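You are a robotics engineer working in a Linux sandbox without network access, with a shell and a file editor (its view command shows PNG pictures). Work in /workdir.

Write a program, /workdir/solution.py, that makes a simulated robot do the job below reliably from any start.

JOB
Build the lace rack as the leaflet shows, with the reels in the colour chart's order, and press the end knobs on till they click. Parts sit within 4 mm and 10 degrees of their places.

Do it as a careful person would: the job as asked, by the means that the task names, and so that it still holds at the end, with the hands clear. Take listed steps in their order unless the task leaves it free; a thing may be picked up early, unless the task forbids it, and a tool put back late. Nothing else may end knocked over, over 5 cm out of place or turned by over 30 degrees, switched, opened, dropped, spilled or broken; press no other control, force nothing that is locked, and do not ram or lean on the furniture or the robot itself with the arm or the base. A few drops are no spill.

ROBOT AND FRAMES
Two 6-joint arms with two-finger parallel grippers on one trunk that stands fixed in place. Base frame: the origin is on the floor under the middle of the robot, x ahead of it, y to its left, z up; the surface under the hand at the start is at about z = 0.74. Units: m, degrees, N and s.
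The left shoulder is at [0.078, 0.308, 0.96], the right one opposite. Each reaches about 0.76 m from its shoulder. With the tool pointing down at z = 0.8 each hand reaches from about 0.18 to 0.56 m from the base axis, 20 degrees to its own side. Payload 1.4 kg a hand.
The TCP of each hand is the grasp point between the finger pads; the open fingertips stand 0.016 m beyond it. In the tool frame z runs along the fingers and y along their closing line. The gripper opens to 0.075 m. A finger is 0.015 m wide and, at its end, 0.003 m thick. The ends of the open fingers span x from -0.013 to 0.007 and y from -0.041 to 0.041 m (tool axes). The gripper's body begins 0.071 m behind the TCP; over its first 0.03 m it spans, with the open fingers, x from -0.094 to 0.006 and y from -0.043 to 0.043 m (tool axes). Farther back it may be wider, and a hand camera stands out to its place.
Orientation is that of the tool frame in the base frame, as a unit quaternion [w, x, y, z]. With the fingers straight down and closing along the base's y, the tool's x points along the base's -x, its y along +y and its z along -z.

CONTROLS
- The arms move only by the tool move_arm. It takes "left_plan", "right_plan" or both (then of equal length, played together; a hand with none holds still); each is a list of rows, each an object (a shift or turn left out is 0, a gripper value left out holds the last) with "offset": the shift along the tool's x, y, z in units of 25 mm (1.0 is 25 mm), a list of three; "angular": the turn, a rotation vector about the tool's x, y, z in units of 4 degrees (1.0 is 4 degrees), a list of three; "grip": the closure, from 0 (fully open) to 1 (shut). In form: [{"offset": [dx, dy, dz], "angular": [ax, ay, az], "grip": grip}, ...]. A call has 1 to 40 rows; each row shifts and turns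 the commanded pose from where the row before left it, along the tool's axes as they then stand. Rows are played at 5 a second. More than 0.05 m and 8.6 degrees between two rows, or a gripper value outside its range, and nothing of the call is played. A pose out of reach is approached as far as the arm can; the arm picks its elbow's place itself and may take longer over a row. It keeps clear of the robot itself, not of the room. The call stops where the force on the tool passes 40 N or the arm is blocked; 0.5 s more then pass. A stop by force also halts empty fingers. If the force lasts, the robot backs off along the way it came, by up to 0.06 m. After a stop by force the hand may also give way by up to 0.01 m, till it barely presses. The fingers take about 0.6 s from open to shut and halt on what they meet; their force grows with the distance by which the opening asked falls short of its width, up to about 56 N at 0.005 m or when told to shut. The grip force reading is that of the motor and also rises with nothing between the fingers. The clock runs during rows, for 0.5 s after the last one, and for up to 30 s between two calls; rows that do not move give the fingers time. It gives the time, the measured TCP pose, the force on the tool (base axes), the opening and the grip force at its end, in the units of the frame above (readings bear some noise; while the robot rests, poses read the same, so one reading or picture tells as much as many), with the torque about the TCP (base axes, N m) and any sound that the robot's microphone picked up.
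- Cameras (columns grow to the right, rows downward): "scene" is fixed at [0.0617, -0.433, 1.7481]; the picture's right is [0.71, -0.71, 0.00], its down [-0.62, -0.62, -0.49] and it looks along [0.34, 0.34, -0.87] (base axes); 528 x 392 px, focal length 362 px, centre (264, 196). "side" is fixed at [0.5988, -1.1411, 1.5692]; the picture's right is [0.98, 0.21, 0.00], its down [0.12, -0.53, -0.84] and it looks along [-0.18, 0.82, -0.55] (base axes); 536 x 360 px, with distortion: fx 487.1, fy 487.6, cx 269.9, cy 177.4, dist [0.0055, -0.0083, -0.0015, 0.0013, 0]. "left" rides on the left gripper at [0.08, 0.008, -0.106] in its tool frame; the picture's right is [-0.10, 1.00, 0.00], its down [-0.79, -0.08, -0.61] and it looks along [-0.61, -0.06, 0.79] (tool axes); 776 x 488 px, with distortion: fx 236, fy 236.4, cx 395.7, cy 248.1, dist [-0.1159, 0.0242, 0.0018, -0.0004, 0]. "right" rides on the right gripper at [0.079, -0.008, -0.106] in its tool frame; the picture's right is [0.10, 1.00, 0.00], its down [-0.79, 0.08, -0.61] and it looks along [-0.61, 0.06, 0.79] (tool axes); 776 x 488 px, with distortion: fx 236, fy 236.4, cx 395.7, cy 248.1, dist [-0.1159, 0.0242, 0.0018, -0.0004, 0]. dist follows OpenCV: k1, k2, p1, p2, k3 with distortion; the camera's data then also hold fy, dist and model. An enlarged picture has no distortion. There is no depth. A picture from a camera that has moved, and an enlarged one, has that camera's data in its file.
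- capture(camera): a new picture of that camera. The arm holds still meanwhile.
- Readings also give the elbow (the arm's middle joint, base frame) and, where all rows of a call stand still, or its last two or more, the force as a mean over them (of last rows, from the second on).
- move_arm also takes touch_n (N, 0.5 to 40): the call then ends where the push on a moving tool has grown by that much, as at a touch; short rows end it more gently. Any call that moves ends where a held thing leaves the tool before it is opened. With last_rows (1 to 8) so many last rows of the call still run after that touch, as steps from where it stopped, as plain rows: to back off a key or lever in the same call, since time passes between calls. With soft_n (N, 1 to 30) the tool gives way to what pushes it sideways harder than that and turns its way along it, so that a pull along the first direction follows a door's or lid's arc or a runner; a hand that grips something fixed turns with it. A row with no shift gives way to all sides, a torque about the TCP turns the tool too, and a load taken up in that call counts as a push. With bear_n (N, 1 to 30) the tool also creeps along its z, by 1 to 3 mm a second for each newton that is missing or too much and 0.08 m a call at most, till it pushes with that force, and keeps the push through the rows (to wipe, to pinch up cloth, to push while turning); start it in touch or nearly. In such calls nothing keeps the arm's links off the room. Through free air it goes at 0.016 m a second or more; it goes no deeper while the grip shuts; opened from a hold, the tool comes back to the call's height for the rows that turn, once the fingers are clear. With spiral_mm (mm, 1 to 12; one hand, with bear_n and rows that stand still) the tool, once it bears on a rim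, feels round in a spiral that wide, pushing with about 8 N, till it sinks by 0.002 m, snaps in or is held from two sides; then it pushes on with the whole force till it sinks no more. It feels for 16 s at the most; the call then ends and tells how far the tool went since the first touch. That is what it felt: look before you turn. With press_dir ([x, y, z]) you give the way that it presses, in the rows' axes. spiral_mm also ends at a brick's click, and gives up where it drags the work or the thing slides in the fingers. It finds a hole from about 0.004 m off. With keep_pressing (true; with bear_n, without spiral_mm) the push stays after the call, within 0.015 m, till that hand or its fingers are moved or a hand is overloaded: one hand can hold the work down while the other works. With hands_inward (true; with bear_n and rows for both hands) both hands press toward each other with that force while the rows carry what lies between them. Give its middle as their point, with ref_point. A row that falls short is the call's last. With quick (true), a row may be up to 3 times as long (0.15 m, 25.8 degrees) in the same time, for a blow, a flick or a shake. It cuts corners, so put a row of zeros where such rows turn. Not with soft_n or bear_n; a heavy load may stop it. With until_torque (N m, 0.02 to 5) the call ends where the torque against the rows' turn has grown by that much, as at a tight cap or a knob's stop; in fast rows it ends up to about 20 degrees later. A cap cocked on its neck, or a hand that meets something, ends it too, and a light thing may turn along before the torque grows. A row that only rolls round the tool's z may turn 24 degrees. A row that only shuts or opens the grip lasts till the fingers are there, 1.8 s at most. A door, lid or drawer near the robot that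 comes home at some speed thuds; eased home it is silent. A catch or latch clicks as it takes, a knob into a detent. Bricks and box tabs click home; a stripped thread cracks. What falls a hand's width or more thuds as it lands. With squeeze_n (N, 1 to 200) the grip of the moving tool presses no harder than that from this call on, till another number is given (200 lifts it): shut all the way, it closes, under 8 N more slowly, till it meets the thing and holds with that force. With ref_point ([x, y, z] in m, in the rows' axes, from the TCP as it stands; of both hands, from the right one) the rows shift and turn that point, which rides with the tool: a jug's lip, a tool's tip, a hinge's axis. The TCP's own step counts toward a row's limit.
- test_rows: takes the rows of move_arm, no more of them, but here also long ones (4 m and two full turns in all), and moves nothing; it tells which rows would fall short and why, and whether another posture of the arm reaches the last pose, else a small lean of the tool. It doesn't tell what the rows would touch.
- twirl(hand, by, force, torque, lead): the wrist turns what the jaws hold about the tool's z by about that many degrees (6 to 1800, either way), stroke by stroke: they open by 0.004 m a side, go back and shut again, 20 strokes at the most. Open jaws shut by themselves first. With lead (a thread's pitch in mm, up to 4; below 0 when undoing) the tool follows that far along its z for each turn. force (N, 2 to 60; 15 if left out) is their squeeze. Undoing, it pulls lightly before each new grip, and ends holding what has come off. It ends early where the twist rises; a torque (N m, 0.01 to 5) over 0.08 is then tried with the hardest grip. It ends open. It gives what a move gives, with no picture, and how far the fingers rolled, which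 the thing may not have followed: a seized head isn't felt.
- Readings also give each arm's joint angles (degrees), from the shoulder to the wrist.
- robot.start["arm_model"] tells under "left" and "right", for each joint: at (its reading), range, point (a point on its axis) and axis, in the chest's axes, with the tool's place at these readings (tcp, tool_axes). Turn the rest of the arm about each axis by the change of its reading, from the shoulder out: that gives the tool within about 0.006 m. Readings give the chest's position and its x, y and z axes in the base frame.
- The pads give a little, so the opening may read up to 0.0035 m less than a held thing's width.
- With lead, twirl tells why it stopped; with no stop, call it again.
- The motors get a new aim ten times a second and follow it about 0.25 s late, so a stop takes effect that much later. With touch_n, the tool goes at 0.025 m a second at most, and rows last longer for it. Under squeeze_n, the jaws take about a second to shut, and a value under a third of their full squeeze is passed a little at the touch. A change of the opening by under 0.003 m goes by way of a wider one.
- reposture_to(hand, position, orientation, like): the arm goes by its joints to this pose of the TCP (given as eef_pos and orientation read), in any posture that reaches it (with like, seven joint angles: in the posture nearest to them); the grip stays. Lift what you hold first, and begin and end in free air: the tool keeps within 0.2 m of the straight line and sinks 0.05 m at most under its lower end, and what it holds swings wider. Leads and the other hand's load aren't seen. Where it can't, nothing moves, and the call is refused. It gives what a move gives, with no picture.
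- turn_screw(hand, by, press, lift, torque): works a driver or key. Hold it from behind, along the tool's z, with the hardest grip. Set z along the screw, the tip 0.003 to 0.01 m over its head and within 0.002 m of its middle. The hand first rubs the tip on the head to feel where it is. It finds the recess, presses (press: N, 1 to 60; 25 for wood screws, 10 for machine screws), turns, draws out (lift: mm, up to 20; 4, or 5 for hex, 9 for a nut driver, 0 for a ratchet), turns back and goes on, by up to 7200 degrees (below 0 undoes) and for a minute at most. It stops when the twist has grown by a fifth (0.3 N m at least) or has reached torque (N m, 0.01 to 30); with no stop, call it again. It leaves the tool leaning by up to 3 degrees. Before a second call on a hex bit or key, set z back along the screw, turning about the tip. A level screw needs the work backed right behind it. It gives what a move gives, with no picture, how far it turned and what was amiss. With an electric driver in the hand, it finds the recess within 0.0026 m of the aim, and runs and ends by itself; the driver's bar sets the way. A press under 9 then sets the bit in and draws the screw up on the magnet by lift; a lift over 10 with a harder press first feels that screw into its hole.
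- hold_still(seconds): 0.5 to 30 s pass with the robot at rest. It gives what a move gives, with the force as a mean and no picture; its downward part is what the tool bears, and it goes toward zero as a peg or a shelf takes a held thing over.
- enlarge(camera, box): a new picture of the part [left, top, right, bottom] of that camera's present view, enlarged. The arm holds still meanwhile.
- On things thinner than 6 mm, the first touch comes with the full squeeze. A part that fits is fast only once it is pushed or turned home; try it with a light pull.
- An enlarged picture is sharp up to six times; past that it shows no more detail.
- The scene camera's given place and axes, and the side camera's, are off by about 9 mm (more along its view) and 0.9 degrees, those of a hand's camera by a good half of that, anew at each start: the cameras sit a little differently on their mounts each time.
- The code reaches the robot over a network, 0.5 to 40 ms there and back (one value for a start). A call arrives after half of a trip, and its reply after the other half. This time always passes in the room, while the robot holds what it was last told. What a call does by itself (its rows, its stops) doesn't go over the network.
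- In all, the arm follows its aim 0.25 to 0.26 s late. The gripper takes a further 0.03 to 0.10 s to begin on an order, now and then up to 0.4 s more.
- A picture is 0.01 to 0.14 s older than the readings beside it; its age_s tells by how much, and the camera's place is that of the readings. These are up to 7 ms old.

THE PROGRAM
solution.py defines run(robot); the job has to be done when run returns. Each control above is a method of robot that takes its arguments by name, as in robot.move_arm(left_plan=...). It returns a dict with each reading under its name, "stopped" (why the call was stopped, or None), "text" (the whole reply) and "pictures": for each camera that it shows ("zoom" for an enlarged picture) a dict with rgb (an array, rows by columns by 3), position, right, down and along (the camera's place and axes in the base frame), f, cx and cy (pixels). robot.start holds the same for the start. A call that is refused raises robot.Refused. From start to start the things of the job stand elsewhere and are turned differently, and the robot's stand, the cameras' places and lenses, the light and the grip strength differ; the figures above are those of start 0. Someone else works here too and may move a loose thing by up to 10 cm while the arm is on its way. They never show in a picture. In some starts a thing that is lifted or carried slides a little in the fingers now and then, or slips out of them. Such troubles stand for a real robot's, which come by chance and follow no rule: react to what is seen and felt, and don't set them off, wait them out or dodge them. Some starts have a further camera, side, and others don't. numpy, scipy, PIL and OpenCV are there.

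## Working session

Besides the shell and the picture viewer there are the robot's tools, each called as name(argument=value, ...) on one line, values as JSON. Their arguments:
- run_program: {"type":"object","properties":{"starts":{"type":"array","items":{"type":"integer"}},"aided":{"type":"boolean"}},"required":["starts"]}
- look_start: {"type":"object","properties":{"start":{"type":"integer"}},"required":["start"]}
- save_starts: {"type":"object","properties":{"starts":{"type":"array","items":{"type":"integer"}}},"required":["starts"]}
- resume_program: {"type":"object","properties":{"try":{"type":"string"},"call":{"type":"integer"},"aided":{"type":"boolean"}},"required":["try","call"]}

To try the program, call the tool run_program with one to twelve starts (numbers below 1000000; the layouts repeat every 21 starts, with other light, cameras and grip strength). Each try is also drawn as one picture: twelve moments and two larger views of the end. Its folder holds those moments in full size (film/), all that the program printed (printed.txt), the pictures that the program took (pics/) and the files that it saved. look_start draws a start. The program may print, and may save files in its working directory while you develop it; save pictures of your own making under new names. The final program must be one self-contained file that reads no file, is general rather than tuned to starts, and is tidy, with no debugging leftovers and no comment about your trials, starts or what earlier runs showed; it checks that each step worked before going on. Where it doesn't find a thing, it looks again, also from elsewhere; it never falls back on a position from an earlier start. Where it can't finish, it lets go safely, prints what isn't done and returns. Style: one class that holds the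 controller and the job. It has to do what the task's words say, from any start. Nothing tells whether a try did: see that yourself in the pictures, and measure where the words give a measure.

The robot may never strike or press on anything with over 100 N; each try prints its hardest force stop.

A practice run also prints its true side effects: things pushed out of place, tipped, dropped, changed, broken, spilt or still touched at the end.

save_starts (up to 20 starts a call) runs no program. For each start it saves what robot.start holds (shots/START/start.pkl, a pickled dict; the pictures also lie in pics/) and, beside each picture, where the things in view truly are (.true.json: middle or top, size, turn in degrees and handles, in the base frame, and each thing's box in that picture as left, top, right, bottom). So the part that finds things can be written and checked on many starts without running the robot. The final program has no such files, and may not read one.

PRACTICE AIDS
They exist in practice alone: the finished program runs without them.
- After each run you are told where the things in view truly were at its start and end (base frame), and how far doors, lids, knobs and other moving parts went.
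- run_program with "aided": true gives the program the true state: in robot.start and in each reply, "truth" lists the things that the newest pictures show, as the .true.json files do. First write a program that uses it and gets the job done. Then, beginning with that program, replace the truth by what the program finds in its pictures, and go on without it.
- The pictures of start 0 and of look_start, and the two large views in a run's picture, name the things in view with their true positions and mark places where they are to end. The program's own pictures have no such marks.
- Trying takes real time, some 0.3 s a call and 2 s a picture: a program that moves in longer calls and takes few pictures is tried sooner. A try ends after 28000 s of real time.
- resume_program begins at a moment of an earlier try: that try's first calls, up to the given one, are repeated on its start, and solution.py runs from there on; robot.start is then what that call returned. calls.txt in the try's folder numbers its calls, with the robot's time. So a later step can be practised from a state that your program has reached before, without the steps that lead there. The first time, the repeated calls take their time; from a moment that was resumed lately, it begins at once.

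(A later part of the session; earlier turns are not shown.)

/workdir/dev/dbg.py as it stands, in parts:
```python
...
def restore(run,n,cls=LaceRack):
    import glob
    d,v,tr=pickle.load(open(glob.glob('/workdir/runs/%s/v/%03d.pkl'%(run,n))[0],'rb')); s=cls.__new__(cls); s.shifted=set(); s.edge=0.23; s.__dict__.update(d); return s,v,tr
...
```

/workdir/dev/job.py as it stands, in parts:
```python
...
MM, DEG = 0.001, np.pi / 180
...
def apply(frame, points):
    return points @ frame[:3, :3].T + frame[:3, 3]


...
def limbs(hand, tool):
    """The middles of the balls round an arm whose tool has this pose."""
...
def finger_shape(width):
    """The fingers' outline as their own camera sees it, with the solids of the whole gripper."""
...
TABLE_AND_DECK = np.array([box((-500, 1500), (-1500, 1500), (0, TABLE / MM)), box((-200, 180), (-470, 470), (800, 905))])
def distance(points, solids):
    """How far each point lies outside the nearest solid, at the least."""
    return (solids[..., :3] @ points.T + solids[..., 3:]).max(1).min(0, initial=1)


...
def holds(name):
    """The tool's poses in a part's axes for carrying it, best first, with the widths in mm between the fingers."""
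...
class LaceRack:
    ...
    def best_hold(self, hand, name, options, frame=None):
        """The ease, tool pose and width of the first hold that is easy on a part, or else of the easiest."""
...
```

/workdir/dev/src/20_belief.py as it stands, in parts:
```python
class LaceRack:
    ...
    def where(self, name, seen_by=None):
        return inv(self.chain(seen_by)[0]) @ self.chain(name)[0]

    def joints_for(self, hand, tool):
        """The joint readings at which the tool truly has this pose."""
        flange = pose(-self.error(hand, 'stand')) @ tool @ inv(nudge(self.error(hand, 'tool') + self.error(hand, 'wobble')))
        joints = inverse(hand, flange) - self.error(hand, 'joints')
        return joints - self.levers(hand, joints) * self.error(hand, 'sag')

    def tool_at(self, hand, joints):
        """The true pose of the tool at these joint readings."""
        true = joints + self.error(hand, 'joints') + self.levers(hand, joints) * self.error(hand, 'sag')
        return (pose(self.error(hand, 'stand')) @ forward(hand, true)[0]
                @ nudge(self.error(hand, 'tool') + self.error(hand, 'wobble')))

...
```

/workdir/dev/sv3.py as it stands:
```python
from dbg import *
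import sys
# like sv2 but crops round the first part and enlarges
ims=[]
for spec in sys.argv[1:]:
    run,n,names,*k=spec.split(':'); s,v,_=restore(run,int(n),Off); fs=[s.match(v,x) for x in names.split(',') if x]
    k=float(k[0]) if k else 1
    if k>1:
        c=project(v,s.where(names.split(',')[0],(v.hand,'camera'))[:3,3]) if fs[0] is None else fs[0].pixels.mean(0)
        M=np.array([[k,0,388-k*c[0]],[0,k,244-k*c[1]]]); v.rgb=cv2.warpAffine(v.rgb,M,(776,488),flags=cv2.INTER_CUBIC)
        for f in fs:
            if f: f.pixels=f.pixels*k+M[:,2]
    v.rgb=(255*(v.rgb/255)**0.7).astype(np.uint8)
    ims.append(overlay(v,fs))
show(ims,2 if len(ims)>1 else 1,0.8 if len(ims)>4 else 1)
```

View /workdir/pics/m.png

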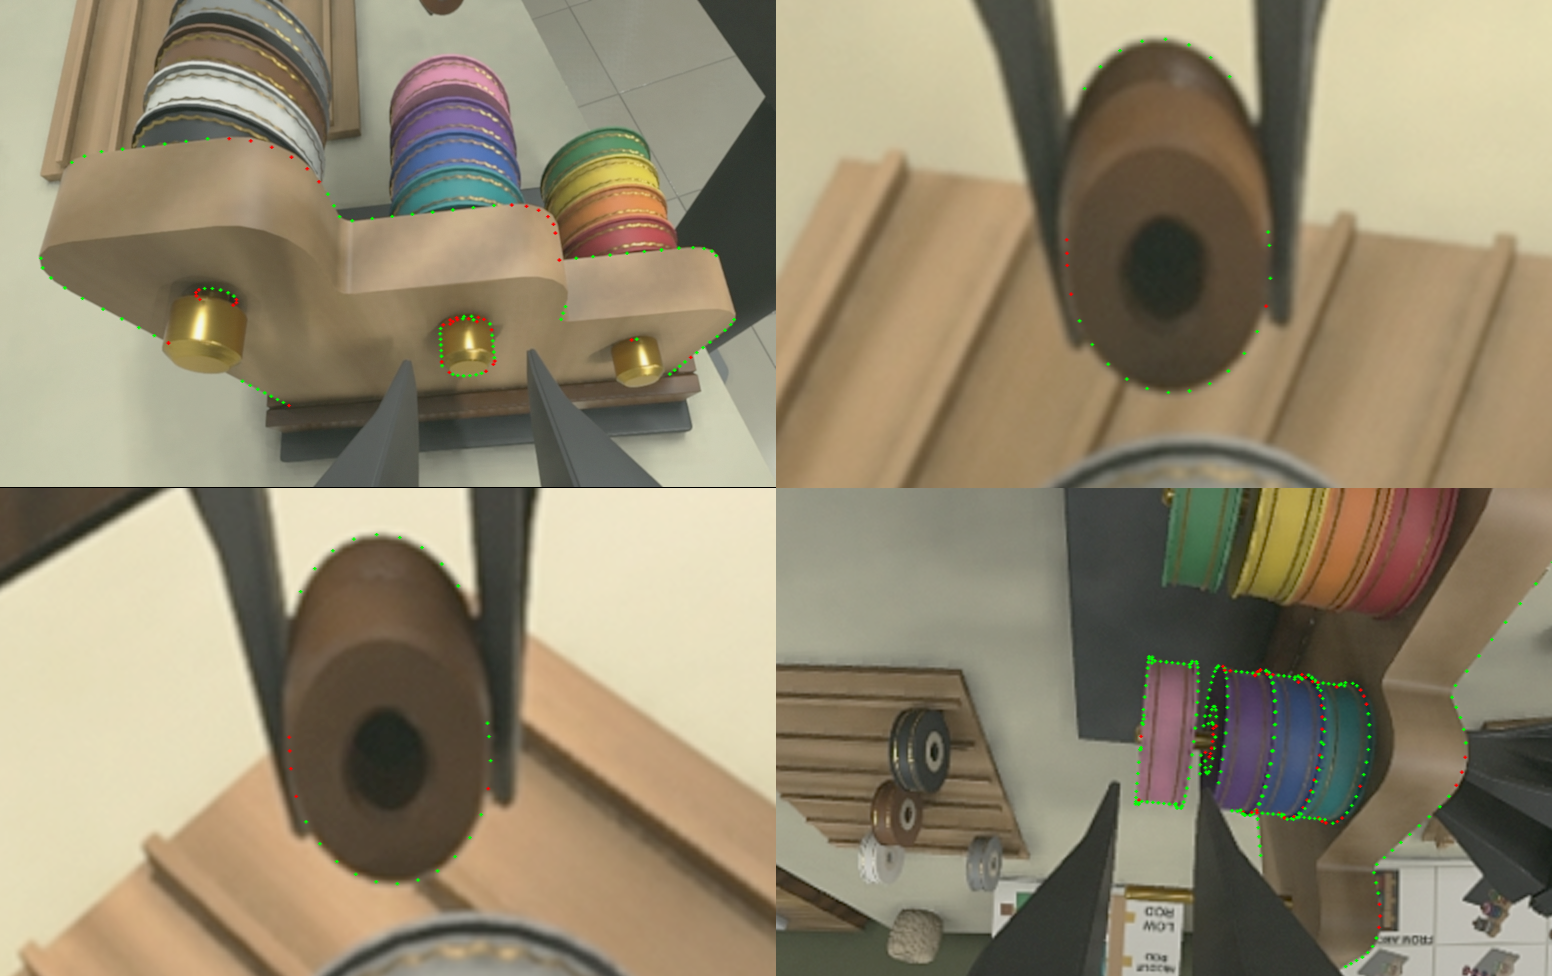

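```bash
cd /workdir/runs; awk '/STEP checking the first knob/{c++} c==1' 022_start137/trace.txt | cut -c1-250 | head -40; echo; echo ==== 126;  awk '/STEP the third knob/{c++} c==1' 022_start126/trace.txt | cut -c1-170 | head -40
```

```text
  738 558 STEP checking the first knob
  740 559   >> ['head pan, tilt: [12.8, 59.3]']
  740 559 pushed 115 [ 0.3  0.2 -1.3  0.1 -0.3 -0.4] [-4.7, 1.7, 2.5]
  740 560   >> ['head pan, tilt: [12.8, 59.3]']
  740 560 pushed 114 [ 0.7  0.2 -0.4 -0.1  0.2 -0.3] [-2.5, 2.4, 2.9]
  741 561   >> ['head pan, tilt: [12.8, 59.3]']
  741 561 pushed 114 [ 0.2 -0.1 -0.6 -0.1  0.2 -0.2] [-2.3, 0.4, 3.4]
  742 562   >> ['head pan, tilt: [12.8, 59.3]']
  744 563   >> ['head pan, tilt: [12.8, 59.3]']
  744 564    pic 190 left z1.5 upright n 76 sup 0.70 sur 2.1 [-2.9  0.2  0.5 -0.1  0.4  0.2]
  744 564    pic 190 left z1.5 low rod n 32 sup 0.64 sur 0.8 [-0.1  0.2 -0.4 -0.   0.9  0.5]
  744 564 home [-0.4  0.3 -0.5  0.   0.9  0.5]
  744 564    truth low rod [317.  49. 818.] yaw -1.0 tilt 95 | belief-truth [14.6  1.6  2.6] yaw -108.8
  749 565   >> ['head pan, tilt: [12.8, 59.3]']
  749 566    pic 191 right z1.9 upright n 31 sup 0.79 sur 1.5 [-1.4 -0.7  1.4 -0.1  0.2 -0.2]
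  749 566    pic 191 right z1.9 first knob n 40 sup 0.86 sur 1.2 [ 0.4  2.2 -0.7 -0.  -0.7 -0.9]
  749 566    pic 191 right z1.9 green n 86 sup 0.25 sur 0.7 [ 0.1  0.2  0.  -0.  -0.1 -0.2]
  749 566    pic 191 right z1.9 green n 86 sup 0.73 sur 2.1 [-7.6  0.5 -1.8  0.   1.9  0.8]
  749 566   SHIFTED green low rod
  749 566 knob at [ 99.7 -75.4  64.5] [66.  -0.1  0. ]
  749 566 STEP the second knob
  754 567   >> ['head pan, tilt: [12.8, 59.3]']
  760 568   >> ['head pan, tilt: [12.8, 59.3]']
  760 568 PICK second knob left 0.3412
  762 569   >> ['head pan, tilt: [12.8, 59.3]']
  768 570   >> ['head pan, tilt: [12.8, 59.3]']
  768 571    pic 192 left z4.9 second knob n 70 sup 0.71 sur 1.5 [-1.5 -1.9  1.7  0.   0.1  0. ]
  769 572   >> ['head pan, tilt: [12.8, 59.3]']
  769 573    pic 193 left z4.9 second knob n 70 sup 0.73 sur 1.2 [-1.2 -0.7  0.6 -0.   0.   0.1]
  771 574   >> ['head pan, tilt: [12.8, 59.3]']
  771 575   >> ['head pan, tilt: [12.8, 59.3]']
  772 576   >> ['head pan, tilt: [12.8, 59.3]']
  773 577   >> ['head pan, tilt: [12.8, 59.3]']
  774 578   >> ['head pan, tilt: [12.8, 59.3]', 'stops so far: 1, the hardest at 45 N', 'stopped in row 1 (left hand): the force on the tool passed its limit at 45 N (the readings are from after the stop); the commanded pose is now the measured one']
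  774 578 RESYNC left [-26143.6  37397.4 141660.7    343.5   2652.5  -5125.7] [-2077.8  6196.6 -1117.5  -394.2  -287.3   -74.2]
  774 578 TROUBLE the arm stopped: stopped in row 1 (left hand): the force on the tool passed its limit at 45 N (the readings are from after the stop); the commanded pose is now the measured one
  775 579   >> ['head pan, tilt: [12.8, 59.3]', 'stops so far: 1, the hardest at 45 N']
  782 580   >> ['head pan, tilt: [12.8, 59.3]', 'stops so far: 1, the hardest at 45 N']
  782 580 STEP the second knob
  782 580 PICK second knob left 0.4074

==== 126
  840 617 STEP the third knob
  866 629    pic 206 left z1.0 third knob n 42 sup 0.66 sur 0.9 [ 5.6  0.9 -0.3  0.  -0.1 -2.8]
  866 629    pic 208 left z1.0 third knob n 42 sup 0.62 sur 1.2 [ 2.4 -3.4  0.7 -0.1 -0.1 -0.7]
  866 629    pic 206 left z1.0 third knob n 42 sup 0.74 sur 0.4 [ 1.2 -1.5 -0.2 -0.   0.   1.7]
  866 629    pic 208 left third knob not in view
  866 629    pic 205 left third knob not in view
  866 629    pic 207 left z1.0 third knob n 56 sup 0.79 sur 0.6 [ 1.9 -0.9 -0.8 -0.1 -0.1 -1.6]
  866 629    pic 206 left z1.0 third knob n 62 sup 0.40 sur 1.1 [-3.6  0.9 -0.   0.   0.  -5.1]
  866 629    pic 208 left z1.0 third knob n 63 sup 0.42 sur 0.2 [-3.   6.1 -0.1  0.   0.  -0.7]
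  866 629    pic 206 left z1.0 third knob n 64 sup 0.48 sur 1.5 [-2.7 -6.   7.4  0.  -0.1 -0.3]
  866 629    pic 208 left z1.0 third knob n 64 sup 0.65 sur 0.4 [ 0.5 -0.1 -1.4  0.   0.1  0. ]
  866 629    pic 206 left z1.0 third knob n 66 sup 0.72 sur 0.6 [ 0.9 -3.2 -0.7  0.   0.1 -0.1]
  866 629    pic 208 left third knob not in view
  866 629    pic 205 left third knob not in view
  866 629    pic 207 left z1.0 third knob n 61 sup 0.78 sur 0.7 [ 1.1 -2.   2.1  0.2  0.  -0.1]
  866 629    pic 208 left z1.0 third knob n 65 sup 0.53 sur 0.5 [-0.5 -2.6  2.7 -0.   0.  -0.1]
  866 629    pic 206 left z1.0 third knob n 64 sup 0.43 sur 1.6 [-2.3 -4.2 -3.7  0.2  0.1 -0.3]
  866 629    pic 208 left z1.0 third knob n 42 sup 0.50 sur 0.6 [ 4.6  0.2 -0.4  0.  -0.1  0.1]
  866 629    pic 206 left z1.0 third knob n 42 sup 0.38 sur 1.1 [ 0.7  3.6 -1.5  0.1 -0.1 -1.2]
  866 629    pic 208 left z1.0 third knob n 42 sup 0.54 sur 0.4 [-1.5  1.   0.1  0.   0.   1.7]
  866 629    pic 206 left z1.0 third knob n 42 sup 0.41 sur 1.5 [ 5.9 -0.1 -0.4 -0.  -0.2 -0.6]
  866 629    pic 206 left z1.0 third knob n 69 sup 0.40 sur 0.4 [-0.  -0.8  3.1  0.   0.  -0. ]
  866 629    pic 208 left z1.0 third knob n 65 sup 0.39 sur 1.3 [ -0.1 -50.1  21.9   0.   -0.   -0.1]
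  866 629    pic 206 left z1.0 third knob n 42 sup 0.62 sur 1.5 [-4.5  1.5  0.7  0.   0.1  6.7]
  866 629    pic 208 left z1.0 third knob n 42 sup 0.67 sur 1.7 [-3.9 -5.   1.7 -0.2  0.2  1.3]
  866 629    pic 208 left z1.0 third knob n 68 sup 0.45 sur 0.6 [ 0.2  4.6 -0.8 -0.1  0.   0. ]
  866 629    pic 206 left z1.0 third knob n 70 sup 0.32 sur 1.1 [  0.3  25.1 -34.6  -0.    0.    0.1]
  866 629    pic 206 left z1.0 third knob n 70 sup 0.39 sur 2.6 [  2.1  10.2 -16.4  -0.1   0.2   0.2]
  866 629    pic 208 left z1.0 third knob n 70 sup 0.45 sur 0.8 [  0.  -11.3 -30.7   0.    0.   -0. ]
  866 629   candidate third knob 2.0920 [548.  581.  -31.1]
  866 629    pic 206 left z1.0 third knob n 42 sup 0.74 sur 0.4 [ 1.2 -1.5 -0.2 -0.   0.   1.7]
  866 629    pic 208 left third knob not in view
  866 629    pic 205 left third knob not in view
  866 629    pic 207 left z1.0 third knob n 56 sup 0.79 sur 0.6 [ 1.9 -0.9 -0.8 -0.1 -0.1 -1.6]
  866 629   candidate third knob 2.0533 [550.1 584.2  81.6]
  866 629   candidate third knob 1.8721 [690.1 127.9  83.4]
  866 629   candidate third knob 1.8227 [758.5 110.7 163.5]
  866 629   candidate third knob 1.6822 [ 763.2  106.2 -148.4]
  866 629   candidate third knob 1.5162 [ 763.1  112.3 -142.7]
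  866 629   candidate third knob 1.4933 [ 763.4  112.8 -122. ]
```

View /workdir/runs/022_start137/film.png

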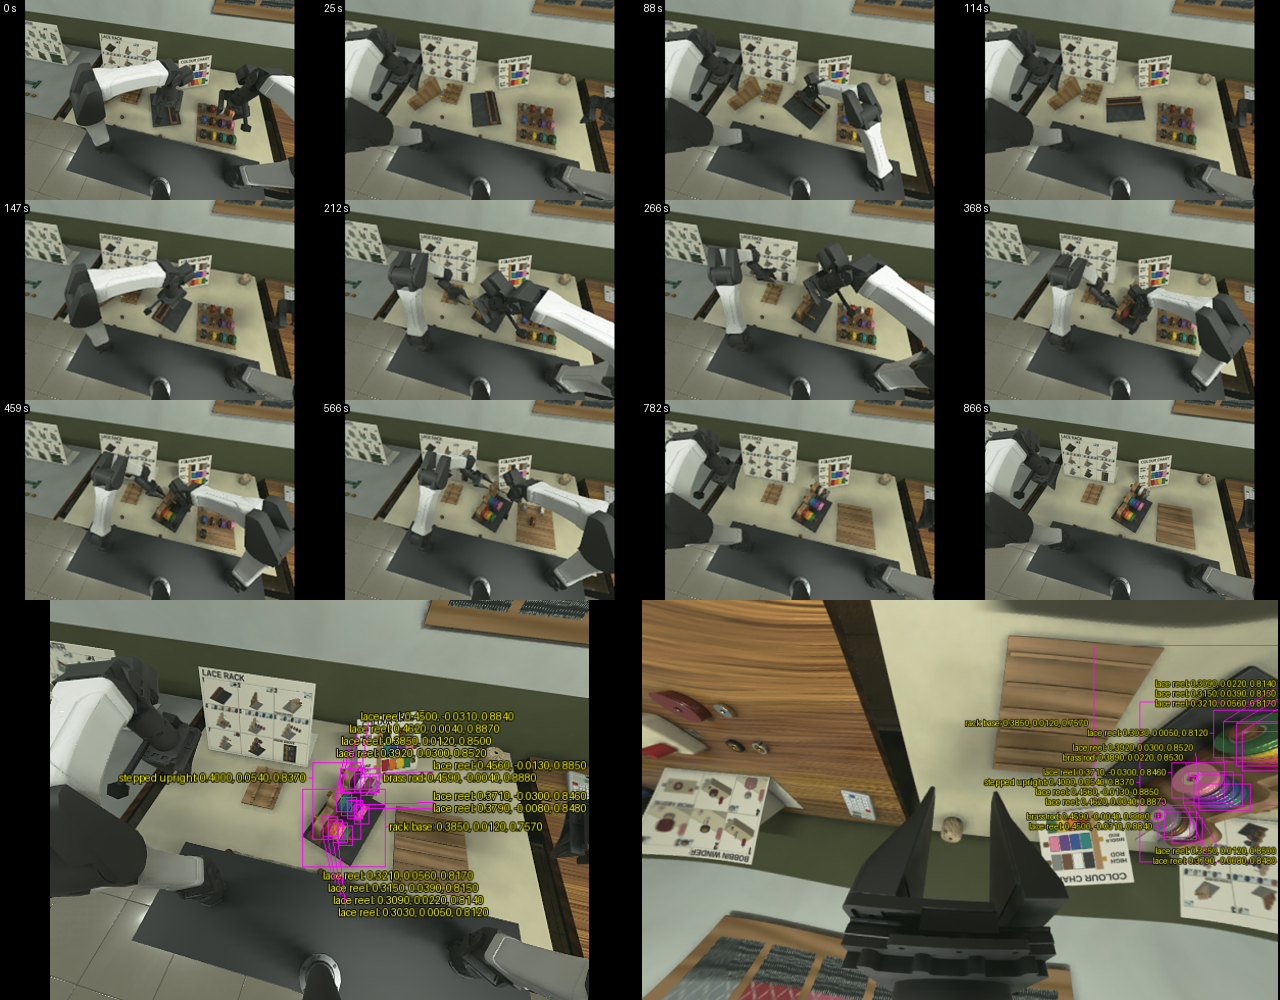

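```bash
cd /workdir/dev; python3 - <<'E'
from dbg import *
s,v,tr=restore('022_start137',193,Off)
print('knob',s.where('second knob')[:3,3]/MM, 'edge',s.edge)
print('joints',s.arms['left'].joints/DEG)
ease,grasp,w=s.best_hold('left','second knob',holds('second knob'))
T=s.where('second knob')@grasp
print(ease,T.round(3).tolist(), s.joints_for('left',T)/DEG)
print(limbs('left',T)/MM, distance(limbs('left',T),TABLE_AND_DECK[1:])/MM)
P=apply(T,finger_shape(0.042).skin); d=distance(P,TABLE_AND_DECK[1:]); print(d.min()/MM,P[d.argmin()]/MM)
j=np.array([-26.1,37.4,141.7,6,46.3,-89.5])*DEG; T=s.tool_at('left',j); print(T.round(3).tolist()); P=apply(T,finger_shape(0.042).skin); d=distance(P,TABLE_AND_DECK[1:]); print(d.min()/MM,P[d.argmin()]/MM, P[:,2].min())
print(limbs('left',T)/MM)
E
grep -n "" ../runs/022_start137/calls.txt | sed -n 570,580p | cut -c1-300; ls ../runs/022_start137/film; python3 sv3.py "022_start137:192:second knob" "022_start137:193:second knob"
```

```text
knob [206.9  55.7 750.6] edge 0.215
joints [-26.7  33.1 142.5   8.4  44.4 -90.3]
0.3787964524526105 [[-0.318, -0.893, -0.319, 0.211], [-0.632, 0.451, -0.631, 0.063], [0.707, 0.001, -0.708, 0.759], [0.0, 0.0, 0.0, 1.0]] [-26.9  39.8 141.4   2.8  44.3 -90.2]
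[[ 280.7  194.2 1054.3]
 [ 279.8  194.6  984.3]
 [ 279.   195.   919.3]
 [ 278.3  195.3  879.3]
 [ 309.2  180.5  848.6]
 [ 340.8  165.3  847.8]
 [ 277.6  195.6  845.3]
 [ 266.4  173.6  820.6]] [149.3  99.8  99.   98.3 129.2 160.8  97.6  86.4]
5.068010924683147 [185.1 108.9 796.8]
[[-0.297, -0.895, -0.332, 0.21], [-0.615, 0.446, -0.651, 0.064], [0.731, 0.011, -0.683, 0.773], [0.0, 0.0, 0.0, 1.0]]
4.56367793225193 [184.6 103.2 804.5] 0.752059606506487
[[ 277.9  199.1 1063.6]
 [ 279.5  198.3  993.6]
 [ 281.   197.6  928.6]
 [ 279.5  198.3  888.6]
 [ 310.1  184.1  857.2]
 [ 341.9  169.4  855.8]
 [ 278.3  198.9  854.7]
 [ 266.6  176.1  830.8]]
570:570 767.5 s move_arm
571:571 767.5 s enlarge
572:572 768.9 s move_arm
573:573 768.9 s enlarge
574:574 770.6 s move_arm
575:575 771.3 s move_arm
576:576 772.0 s move_arm
577:577 772.8 s move_arm
578:578 773.6 s move_arm
579:579 775.1 s move_arm
580:580 781.7 s move_arm
00_0s.png
01_25s.png
02_88s.png
03_114s.png
04_147s.png
05_212s.png
06_266s.png
07_368s.png
08_459s.png
09_566s.png
10_782s.png
11_866s.png
   pic 192 left z4.9 second knob n 70 sup 0.71 sur 1.5 [-1.5 -1.9  1.7  0.   0.1  0. ]
   pic 193 left z4.9 second knob n 70 sup 0.73 sur 1.2 [-1.2 -0.7  0.6 -0.   0.   0.1]
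```

```bash
cd /workdir/runs; awk '/STEP the upright/{c++} /STEP the low rod/{c=0} c>=1' 022_start133/trace.txt | grep -v "stops so far: [0-9]'\]" | cut -c1-290 | head -90
```

```text
   37  30 STEP the upright
   37  30 WAY 16 [346.8 -45.  179. ] [400.  -20.  -97.5]
   37  30 DRAG left 16 16
   73  33    pic 17 left z1.5 base n 69 sup 0.87 sur 2.6 [ 1.2  3.8  2.1  0.8 -0.3 -0.1]
   75  35    pic 18 left z1.0 base n 88 sup 0.91 sur 1.5 [ 1.2  0.3  0.2  0.3 -0.2 -0. ]
   76  36 at grasp base [ 0.6 -0.5  0.3  0.3  0.  -0.2]
   80  38   >> ['stops so far: 1', 'stopped in row 6 (left hand): the arm was blocked; the commanded pose is now the measured one']
   80  38 RESYNC left [-46509.1  52864.3  74123.6   2111.5    714.7   2210.8] [-1987.8 -4942.2 -1812.6  -255.4   277.7  -595.7]
   80  38 TROUBLE the arm stopped: stopped in row 6 (left hand): the arm was blocked; the commanded pose is now the measured one
   88  41 STEP the upright
   88  41 WAY 16 [ 342.4  -52.2 -177. ] [410.  -20.  -97.5]
   88  41 DRAG left 16 16
   97  44    pic 19 left z1.5 base n 67 sup 0.87 sur 1.5 [ 0.2 -0.6  0.8  0.5 -0.4 -0.2]
   99  46    pic 20 left z1.0 base n 85 sup 0.92 sur 1.4 [-0.9 -1.3  0.2  0.  -0.2  0.2]
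  100  47 at grasp base [-1.5 -0.5 -0.1 -0.1  0.   0.4]
  104  49   dragged [-13.2 -19.7  23.7] [-5.8 -6.9  7.5] 7.3995 [ 0.   0.   4.6  0.4 -0.   0. ] [9.6, 5.1, -8.1] 0.0536 [-47450.9  51675.1  74990.2   2057.     603.6   1697.7]
  107  50   dragged [-5.8 -6.9 36.3] [0.8 0.2 7.9] 8.2947 [ 0.   0.   5.5  0.7 -0.4  0. ] [4.4, 0.1, -10.8] 0.0540 [-47920.2  48779.1  80515.7   1805.8    405.7    839.1]
  111  51   dragged [-9.2 10.2 36.7] [-0.4  4.9  7.6] 9.3186 [ 0.   0.   5.7  1.4 -0.9  0. ] [6.2, -4.3, -9.7] 0.0540 [-47953.2  43504.3  90591.4   1453.5    193.4     -4.1]
  114  52   dragged [19.6 14.9 36.4] [5.1 5.5 7.4] 10.5434 [ 0.   0.   6.6  0.3 -0.6  0. ] [-0.9, -8.3, -7.2] 0.0541 [-46080.4  42510.4  91996.9   1509.3    -28.5   -731.4]
  116  53   dragged [25.1 15.5 21.8] [6.3 3.8 4.6] 11.5806 [ 0.   0.   5.8 -0.  -0.7 -0. ] [-10.8, -2.0, -12.2] 0.0537 [-43422.4  42474.4  92245.7   1535.    -109.7  -1082.7]
  118  54   dragged [26.3 13.8 19. ] [3.4 1.9 2.7] 12.1523 [ 0.   0.   6.5 -0.2 -0.4 -0. ] [-11.5, -2.8, -14.8] 0.0534 [-40683.5  43147.9  90696.8   1630.3   -202.8  -1398.8]
  120  55   dragged [23.4 11.9 17.1] [-0.2  1.3  1.6] 12.2958 [ 0.   0.   7.1  0.1 -0.4  0. ] [-7.0, -3.9, -12.3] 0.0535 [-38148.6  44001.9  88894.9   1706.2   -289.1  -1709. ]
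  122  56   >> ['stops so far: 2', 'stopped in row 3 (left hand): the arm was blocked; the commanded pose is now the measured one']
  122  56 RESYNC left [-37097.7  46010.6  85704.9   1711.4   -264.2  -1623.1] [ 3203.6 -4292.4 -4680.7  -936.9  -544.9  -294.3]
  122  56 TROUBLE the arm stopped: stopped in row 3 (left hand): the arm was blocked; the commanded pose is now the measured one
  129  59 STEP the upright
  129  59 WAY 1 [415.3 -23.2 -98.8] [415.3 -23.2 -98.8]
  129  59 PICK upright left 1.8866
  135  62    pic 21 left z1.0 upright n 83 sup 0.86 sur 0.8 [-0.7 -0.7 -0.8 -0.1  0.2  0.1]
  137  64    pic 22 left z1.0 upright n 68 sup 0.87 sur 0.7 [-0.4 -0.5 -0.5 -0.   0.2  0. ]
  140  68 at grasp upright [ 0.6 -0.4  0.4 -0.1  0.2 -0. ]
  143  71    pic 23 left z1.0 upright n 36 sup 0.84 sur 1.1 [-1.2 -0.8  1.2 -0.3  0.8  0.1]
  143  71    pic 23 left z1.0 upright n 36 sup 0.84 sur 0.6 [-1.2  0.1  1.5  0.2  0.7  0.2]
  147  73    pic 24 right z2.4 base n 129 sup 0.75 sur 1.4 [-1.3 -3.6  2.5 -0.3  0.2 -1. ]
  152  75    pic 25 left z1.0 upright n 36 sup 0.89 sur 0.5 [ 0.1  0.4  0.3  0.3 -0.  -0. ]
  152  75    pic 25 left z1.0 upright n 36 sup 0.90 sur 0.4 [ 0.2  1.7  1.   1.  -0.1 -0. ]
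  152  76    pic 26 right z1.6 base n 129 sup 0.73 sur 1.6 [ 0.3  0.2 -0.2 -0.   0.1 -0.2]
  152  76    pic 26 right z1.6 upright n 109 sup 0.68 sur 1.3 [-1.2  0.2 -1.8 -0.2  0.4  0.3]
  152  76    pic 26 right z1.6 upright n 110 sup 0.68 sur 0.6 [-1.4  0.2 -1.8 -0.3  0.8  0.5]
  152  77    pic 27 left z1.0 base n 34 sup 0.89 sur 0.7 [ 0.7 -0.3  0.  -0.1 -0.2  0.1]
  152  77    pic 27 left z1.0 upright n 36 sup 0.89 sur 0.4 [ 0.1  0.   0.2  0.  -0.  -0. ]
  152  77    pic 27 left z1.0 upright n 36 sup 0.90 sur 0.4 [ 0.5  1.8  1.1  1.  -0.2 -0.1]
  154  78   line up [ 3.3  4.3 -1.2]
  154  79    pic 28 right z1.7 base n 111 sup 0.79 sur 1.1 [ 0.1  0.1  0.  -0.   0.1 -0.1]
  154  79    pic 28 right z1.7 upright n 112 sup 0.70 sur 2.9 [ 1.9 -1.1 -1.9  0.1 -0.2 -0.2]
  154  79    pic 28 right z1.7 upright n 113 sup 0.70 sur 0.9 [ 2.  -1.2 -2.2  0.1 -0.8 -0.6]
  154  80    pic 29 left z1.0 base n 34 sup 0.86 sur 0.9 [ 0.6 -0.1  0.  -0.1 -0.2  0.1]
  154  80    pic 29 left z1.0 upright n 36 sup 0.91 sur 0.3 [ 0.   0.   0.1  0.   0.  -0. ]
  154  80    pic 29 left z1.0 upright n 36 sup 0.93 sur 0.3 [ 0.1  1.7  1.   0.8 -0.  -0. ]
  155  81   line up [ 1.7  2.3 -0.6]
  156  82   line up [ 0.5  2.1 -0.3]
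  162  87    pic 30 right z1.9 base n 107 sup 0.78 sur 1.3 [ 0.2  0.3 -0.1  0.   0.  -0.1]
  162  87    pic 30 right z1.9 upright n 86 sup 0.64 sur 0.6 [ 2.   0.1  0.3 -0.1 -0.2  0.6]
  162  87    pic 30 right z1.9 upright n 86 sup 0.64 sur 0.6 [ 2.1  0.1  0.3 -0.1 -0.2  0.7]
  167  92    pic 31 right z1.9 base n 107 sup 0.75 sur 1.1 [ 0.1  0.2 -0.1  0.   0.  -0. ]
  167  92    pic 31 right z1.9 upright n 101 sup 0.62 sur 0.9 [ 0.1 -0.1  0.1  0.3  0.1  0.1]
  167  92    truth upright [431.  19. 836.] yaw -101.0 tilt 0 | belief-truth [-10.3   4.8   0.4] yaw -99.9
```

```bash
cd /workdir/runs; awk '/STEP the third knob/{c++} c>=1' 022_start126/trace.txt | grep -vE "z1.0 third|not in view" | cut -c1-170 | head -60; grep -E "candidate .* knob" 022_start126/trace.txt | head -14; echo ==== 136; awk '/STEP the high rod/{c++} c>=1' 022_start136/trace.txt | grep -vE "z1.0 |not in view" | cut -c1-170 | head -40
```

```text
  840 617 STEP the third knob
  866 629   candidate third knob 2.0920 [548.  581.  -31.1]
  866 629   candidate third knob 2.0533 [550.1 584.2  81.6]
  866 629   candidate third knob 1.8721 [690.1 127.9  83.4]
  866 629   candidate third knob 1.8227 [758.5 110.7 163.5]
  866 629   candidate third knob 1.6822 [ 763.2  106.2 -148.4]
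  866 629   candidate third knob 1.5162 [ 763.1  112.3 -142.7]
  866 629   candidate third knob 1.4933 [ 763.4  112.8 -122. ]
  866 629   candidate third knob 1.4241 [695.4 124.5 121. ]
  866 629   candidate third knob 1.3776 [714.6 272.2 -17.8]
  866 629   candidate third knob 1.3318 [715.8 270.5  26.2]
  866 629   candidate third knob 1.3289 [691.2 124.    5.7]
  866 629   candidate third knob 1.2687 [698.2 123.1  11.4]
  866 629 PICK third knob left 0.6848
  875 632    pic 209 left z4.5 third knob n 69 sup 0.41 sur 3.0 [-7.3  2.5 -1.4  0.1  0.1  1.2]
  875 632    pic 209 left z4.5 third knob n 69 sup 0.39 sur 1.6 [-8.9  2.4 -0.4  0.  -0.1  2.5]
  875 632 TROUBLE the third knob is not where it was
  881 634 STEP the third knob
  895 642   candidate third knob 2.2513 [ 547.6  584.5 -106.1]
  895 642   candidate third knob 2.2472 [547.  583.7 -36.4]
  895 642   candidate third knob 2.2252 [ 547.   584.5 -108.7]
  895 642   candidate third knob 2.1973 [547.  583.7 -21. ]
  895 642   candidate third knob 1.9957 [ 547.5  583.6 -102.2]
  895 642   candidate third knob 1.7511 [544.8 583.  -17.5]
  895 642   candidate third knob 1.3963 [721.9 255.3 155. ]
  895 642   candidate third knob 1.2825 [718.6 254.9 -57.9]
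  895 642   candidate third knob 1.1363 [325.8 710.6  32.4]
  895 642   candidate third knob 0.9795 [266.7 759.4  22.4]
  895 642   candidate third knob 0.9701 [ 410.2  750.3 -134.1]
  895 642   candidate third knob 0.8828 [410.6 748.3  18.3]
  895 642 PICK third knob left -2.8481
  895 642 TROUBLE the left hand cannot get at the third knob
  895 642 STEP the third knob
  895 642 PICK third knob left -2.8481
  895 642 TROUBLE the left hand cannot get at the third knob
  895 642 STEP the third knob
  895 642 PICK third knob left -2.8481
  895 642 TROUBLE the left hand cannot get at the third knob
  895 642 STEP the third knob
  895 642 PICK third knob left -2.8481
  895 642 TROUBLE the left hand cannot get at the third knob
  895 642 STEP the third knob
  895 642 PICK third knob left -2.8481
  895 642 TROUBLE the left hand cannot get at the third knob
   36  30   candidate first knob 2.3554 [315.9 279.7 -40. ]
   36  30   candidate first knob 2.3176 [314.2 280.9  68.3]
   36  30   candidate first knob 2.2776 [314.2 281.   70.9]
   36  30   candidate first knob 2.2254 [314.2 282.1 136.9]
   36  30   candidate first knob 2.2064 [619.6 377.6 -69. ]
   36  30   candidate first knob 2.1377 [ 619.5  377.6 -119. ]
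   36  30   candidate first knob 2.0927 [619.6 377.6 -72.8]
   36  30   candidate first knob 1.6371 [ 732.2 -295.9  -36.5]
   36  30   candidate first knob 1.5062 [727.  267.1  38.5]
   36  30   candidate first knob 1.5019 [ 765.6  107.8 -154.8]
   36  30   candidate first knob 1.5012 [ 685.4 -125.5  105.7]
   36  30   candidate first knob 1.4965 [778.7 247.2  39. ]
   36  30   candidate first knob 1.4776 [727.  266.9  58.5]
   36  30   candidate first knob 1.4548 [778.1 247.2  40.1]
==== 136
  257 178 STEP the high rod
  257 178 PICK high rod left 1.5930
  262 181    pic 58 left z2.7 high rod n 45 sup 0.79 sur 1.4 [-0.2 -4.3 -4.4 -0.1 -0.   0.1]
  262 181    pic 58 left z2.7 high rod n 60 sup 0.27 sur 1.2 [ 0.1  1.5 -2.3  0.   0.   4.6]
  262 181   ends 0.6210 0.3623
  262 181    pic 58 left z2.7 high rod n 60 sup 0.43 sur 2.4 [-0.1 -3.4 -3.6 -0.2 -0.3  0.9]
  262 181    pic 58 left z2.7 high rod n 60 sup 0.43 sur 1.3 [-0.1 -3.3 -4.  -0.  -0.2  0.9]
  262 181 TROUBLE the high rod is not where it was
  272 184 STEP the high rod
  288 192   candidate rod tray 1.4677 [535.6 173.2  78.3]
  288 192   candidate rod tray 1.4557 [ 537.5  167.5 -104.6]
  288 192   candidate rod tray 1.3835 [533.4 170.5  78.7]
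  288 192   candidate rod tray 1.3664 [ 534.3  173.  -101.6]
  288 192   candidate rod tray 1.3239 [534.5 173.   78.2]
  288 192   candidate rod tray 1.2107 [496.1 178.4  70.2]
  288 192   candidate rod tray 1.1812 [507.6 156.1 -19.3]
  288 192   candidate rod tray 1.1134 [ 537.7  170.9 -112.3]
  288 192   candidate rod tray 1.1125 [ 504.9  178.3 -107.4]
  288 192   candidate rod tray 1.0168 [512.7 190.   -7.4]
  288 192   candidate rod tray 0.9528 [ 517.7  176.5 -141.5]
  288 192   candidate rod tray 0.9290 [523.3 160.2 122.9]
  288 192   candidate high rod 1.8111 [597.2 170.4 -98.3]
  288 192   candidate high rod 1.6918 [589.1 161.  -99.4]
  288 192   candidate high rod 1.5782 [592.8 163.7 -95.9]
  288 192   candidate high rod 1.5056 [592.2 151.6 -97.9]
  288 192   candidate high rod 1.4898 [591.  160.7 -98. ]
  288 192   candidate high rod 1.4519 [613.6 160.7 -90.6]
  288 192   candidate high rod 1.3623 [ 591.4  162.2 -104. ]
  288 192   candidate high rod 1.3585 [591.3 179.2  81.3]
  288 192   candidate high rod 1.3529 [598.7 178.1  76.3]
  288 192   candidate high rod 1.2462 [595.3 159.7  85.2]
  288 192   candidate high rod 1.2342 [602.9 174.7  82.7]
  288 192   candidate high rod 1.1868 [606.2 167.   79.6]
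  288 192 PICK high rod left -0.9109
  288 192 TROUBLE the left hand cannot get at the high rod
  288 192 STEP the high rod
  288 192 PICK high rod left -0.9109
  288 192 TROUBLE the left hand cannot get at the high rod
  288 192 STEP the high rod
  288 192 PICK high rod left -0.9109
```

```bash
cd /workdir; wc -l dev/src/*.py; cat dev/ed.py; cat dev/build.py
```

```text
  626 dev/src/10_geom.py
  251 dev/src/20_belief.py
  144 dev/src/30_motion.py
  210 dev/src/40_find.py
  559 dev/src/50_job.py
 1790 total
import sys
def sub(f,a,b,n=1):
    p='/workdir/dev/src/'+{'g':'10_geom','b':'20_belief','m':'30_motion','f':'40_find','j':'50_job'}[f]+'.py'; t=open(p).read()
    assert t.count(a)==n,(f,t.count(a),a); open(p,'w').write(t.replace(a,b))
def between(f,a,z,b):
    p='/workdir/dev/src/'+{'g':'10_geom','b':'20_belief','m':'30_motion','f':'40_find','j':'50_job'}[f]+'.py'; t=open(p).read()
    assert t.count(a)==1,(f,t.count(a),a); i=t.index(a); k=t.index(z,i+1); open(p,'w').write(t[:i]+b+t[k:])
import glob
open('/workdir/dev/job.py','w').write(''.join(open(f).read() for f in sorted(glob.glob('/workdir/dev/src/*.py'))))
```

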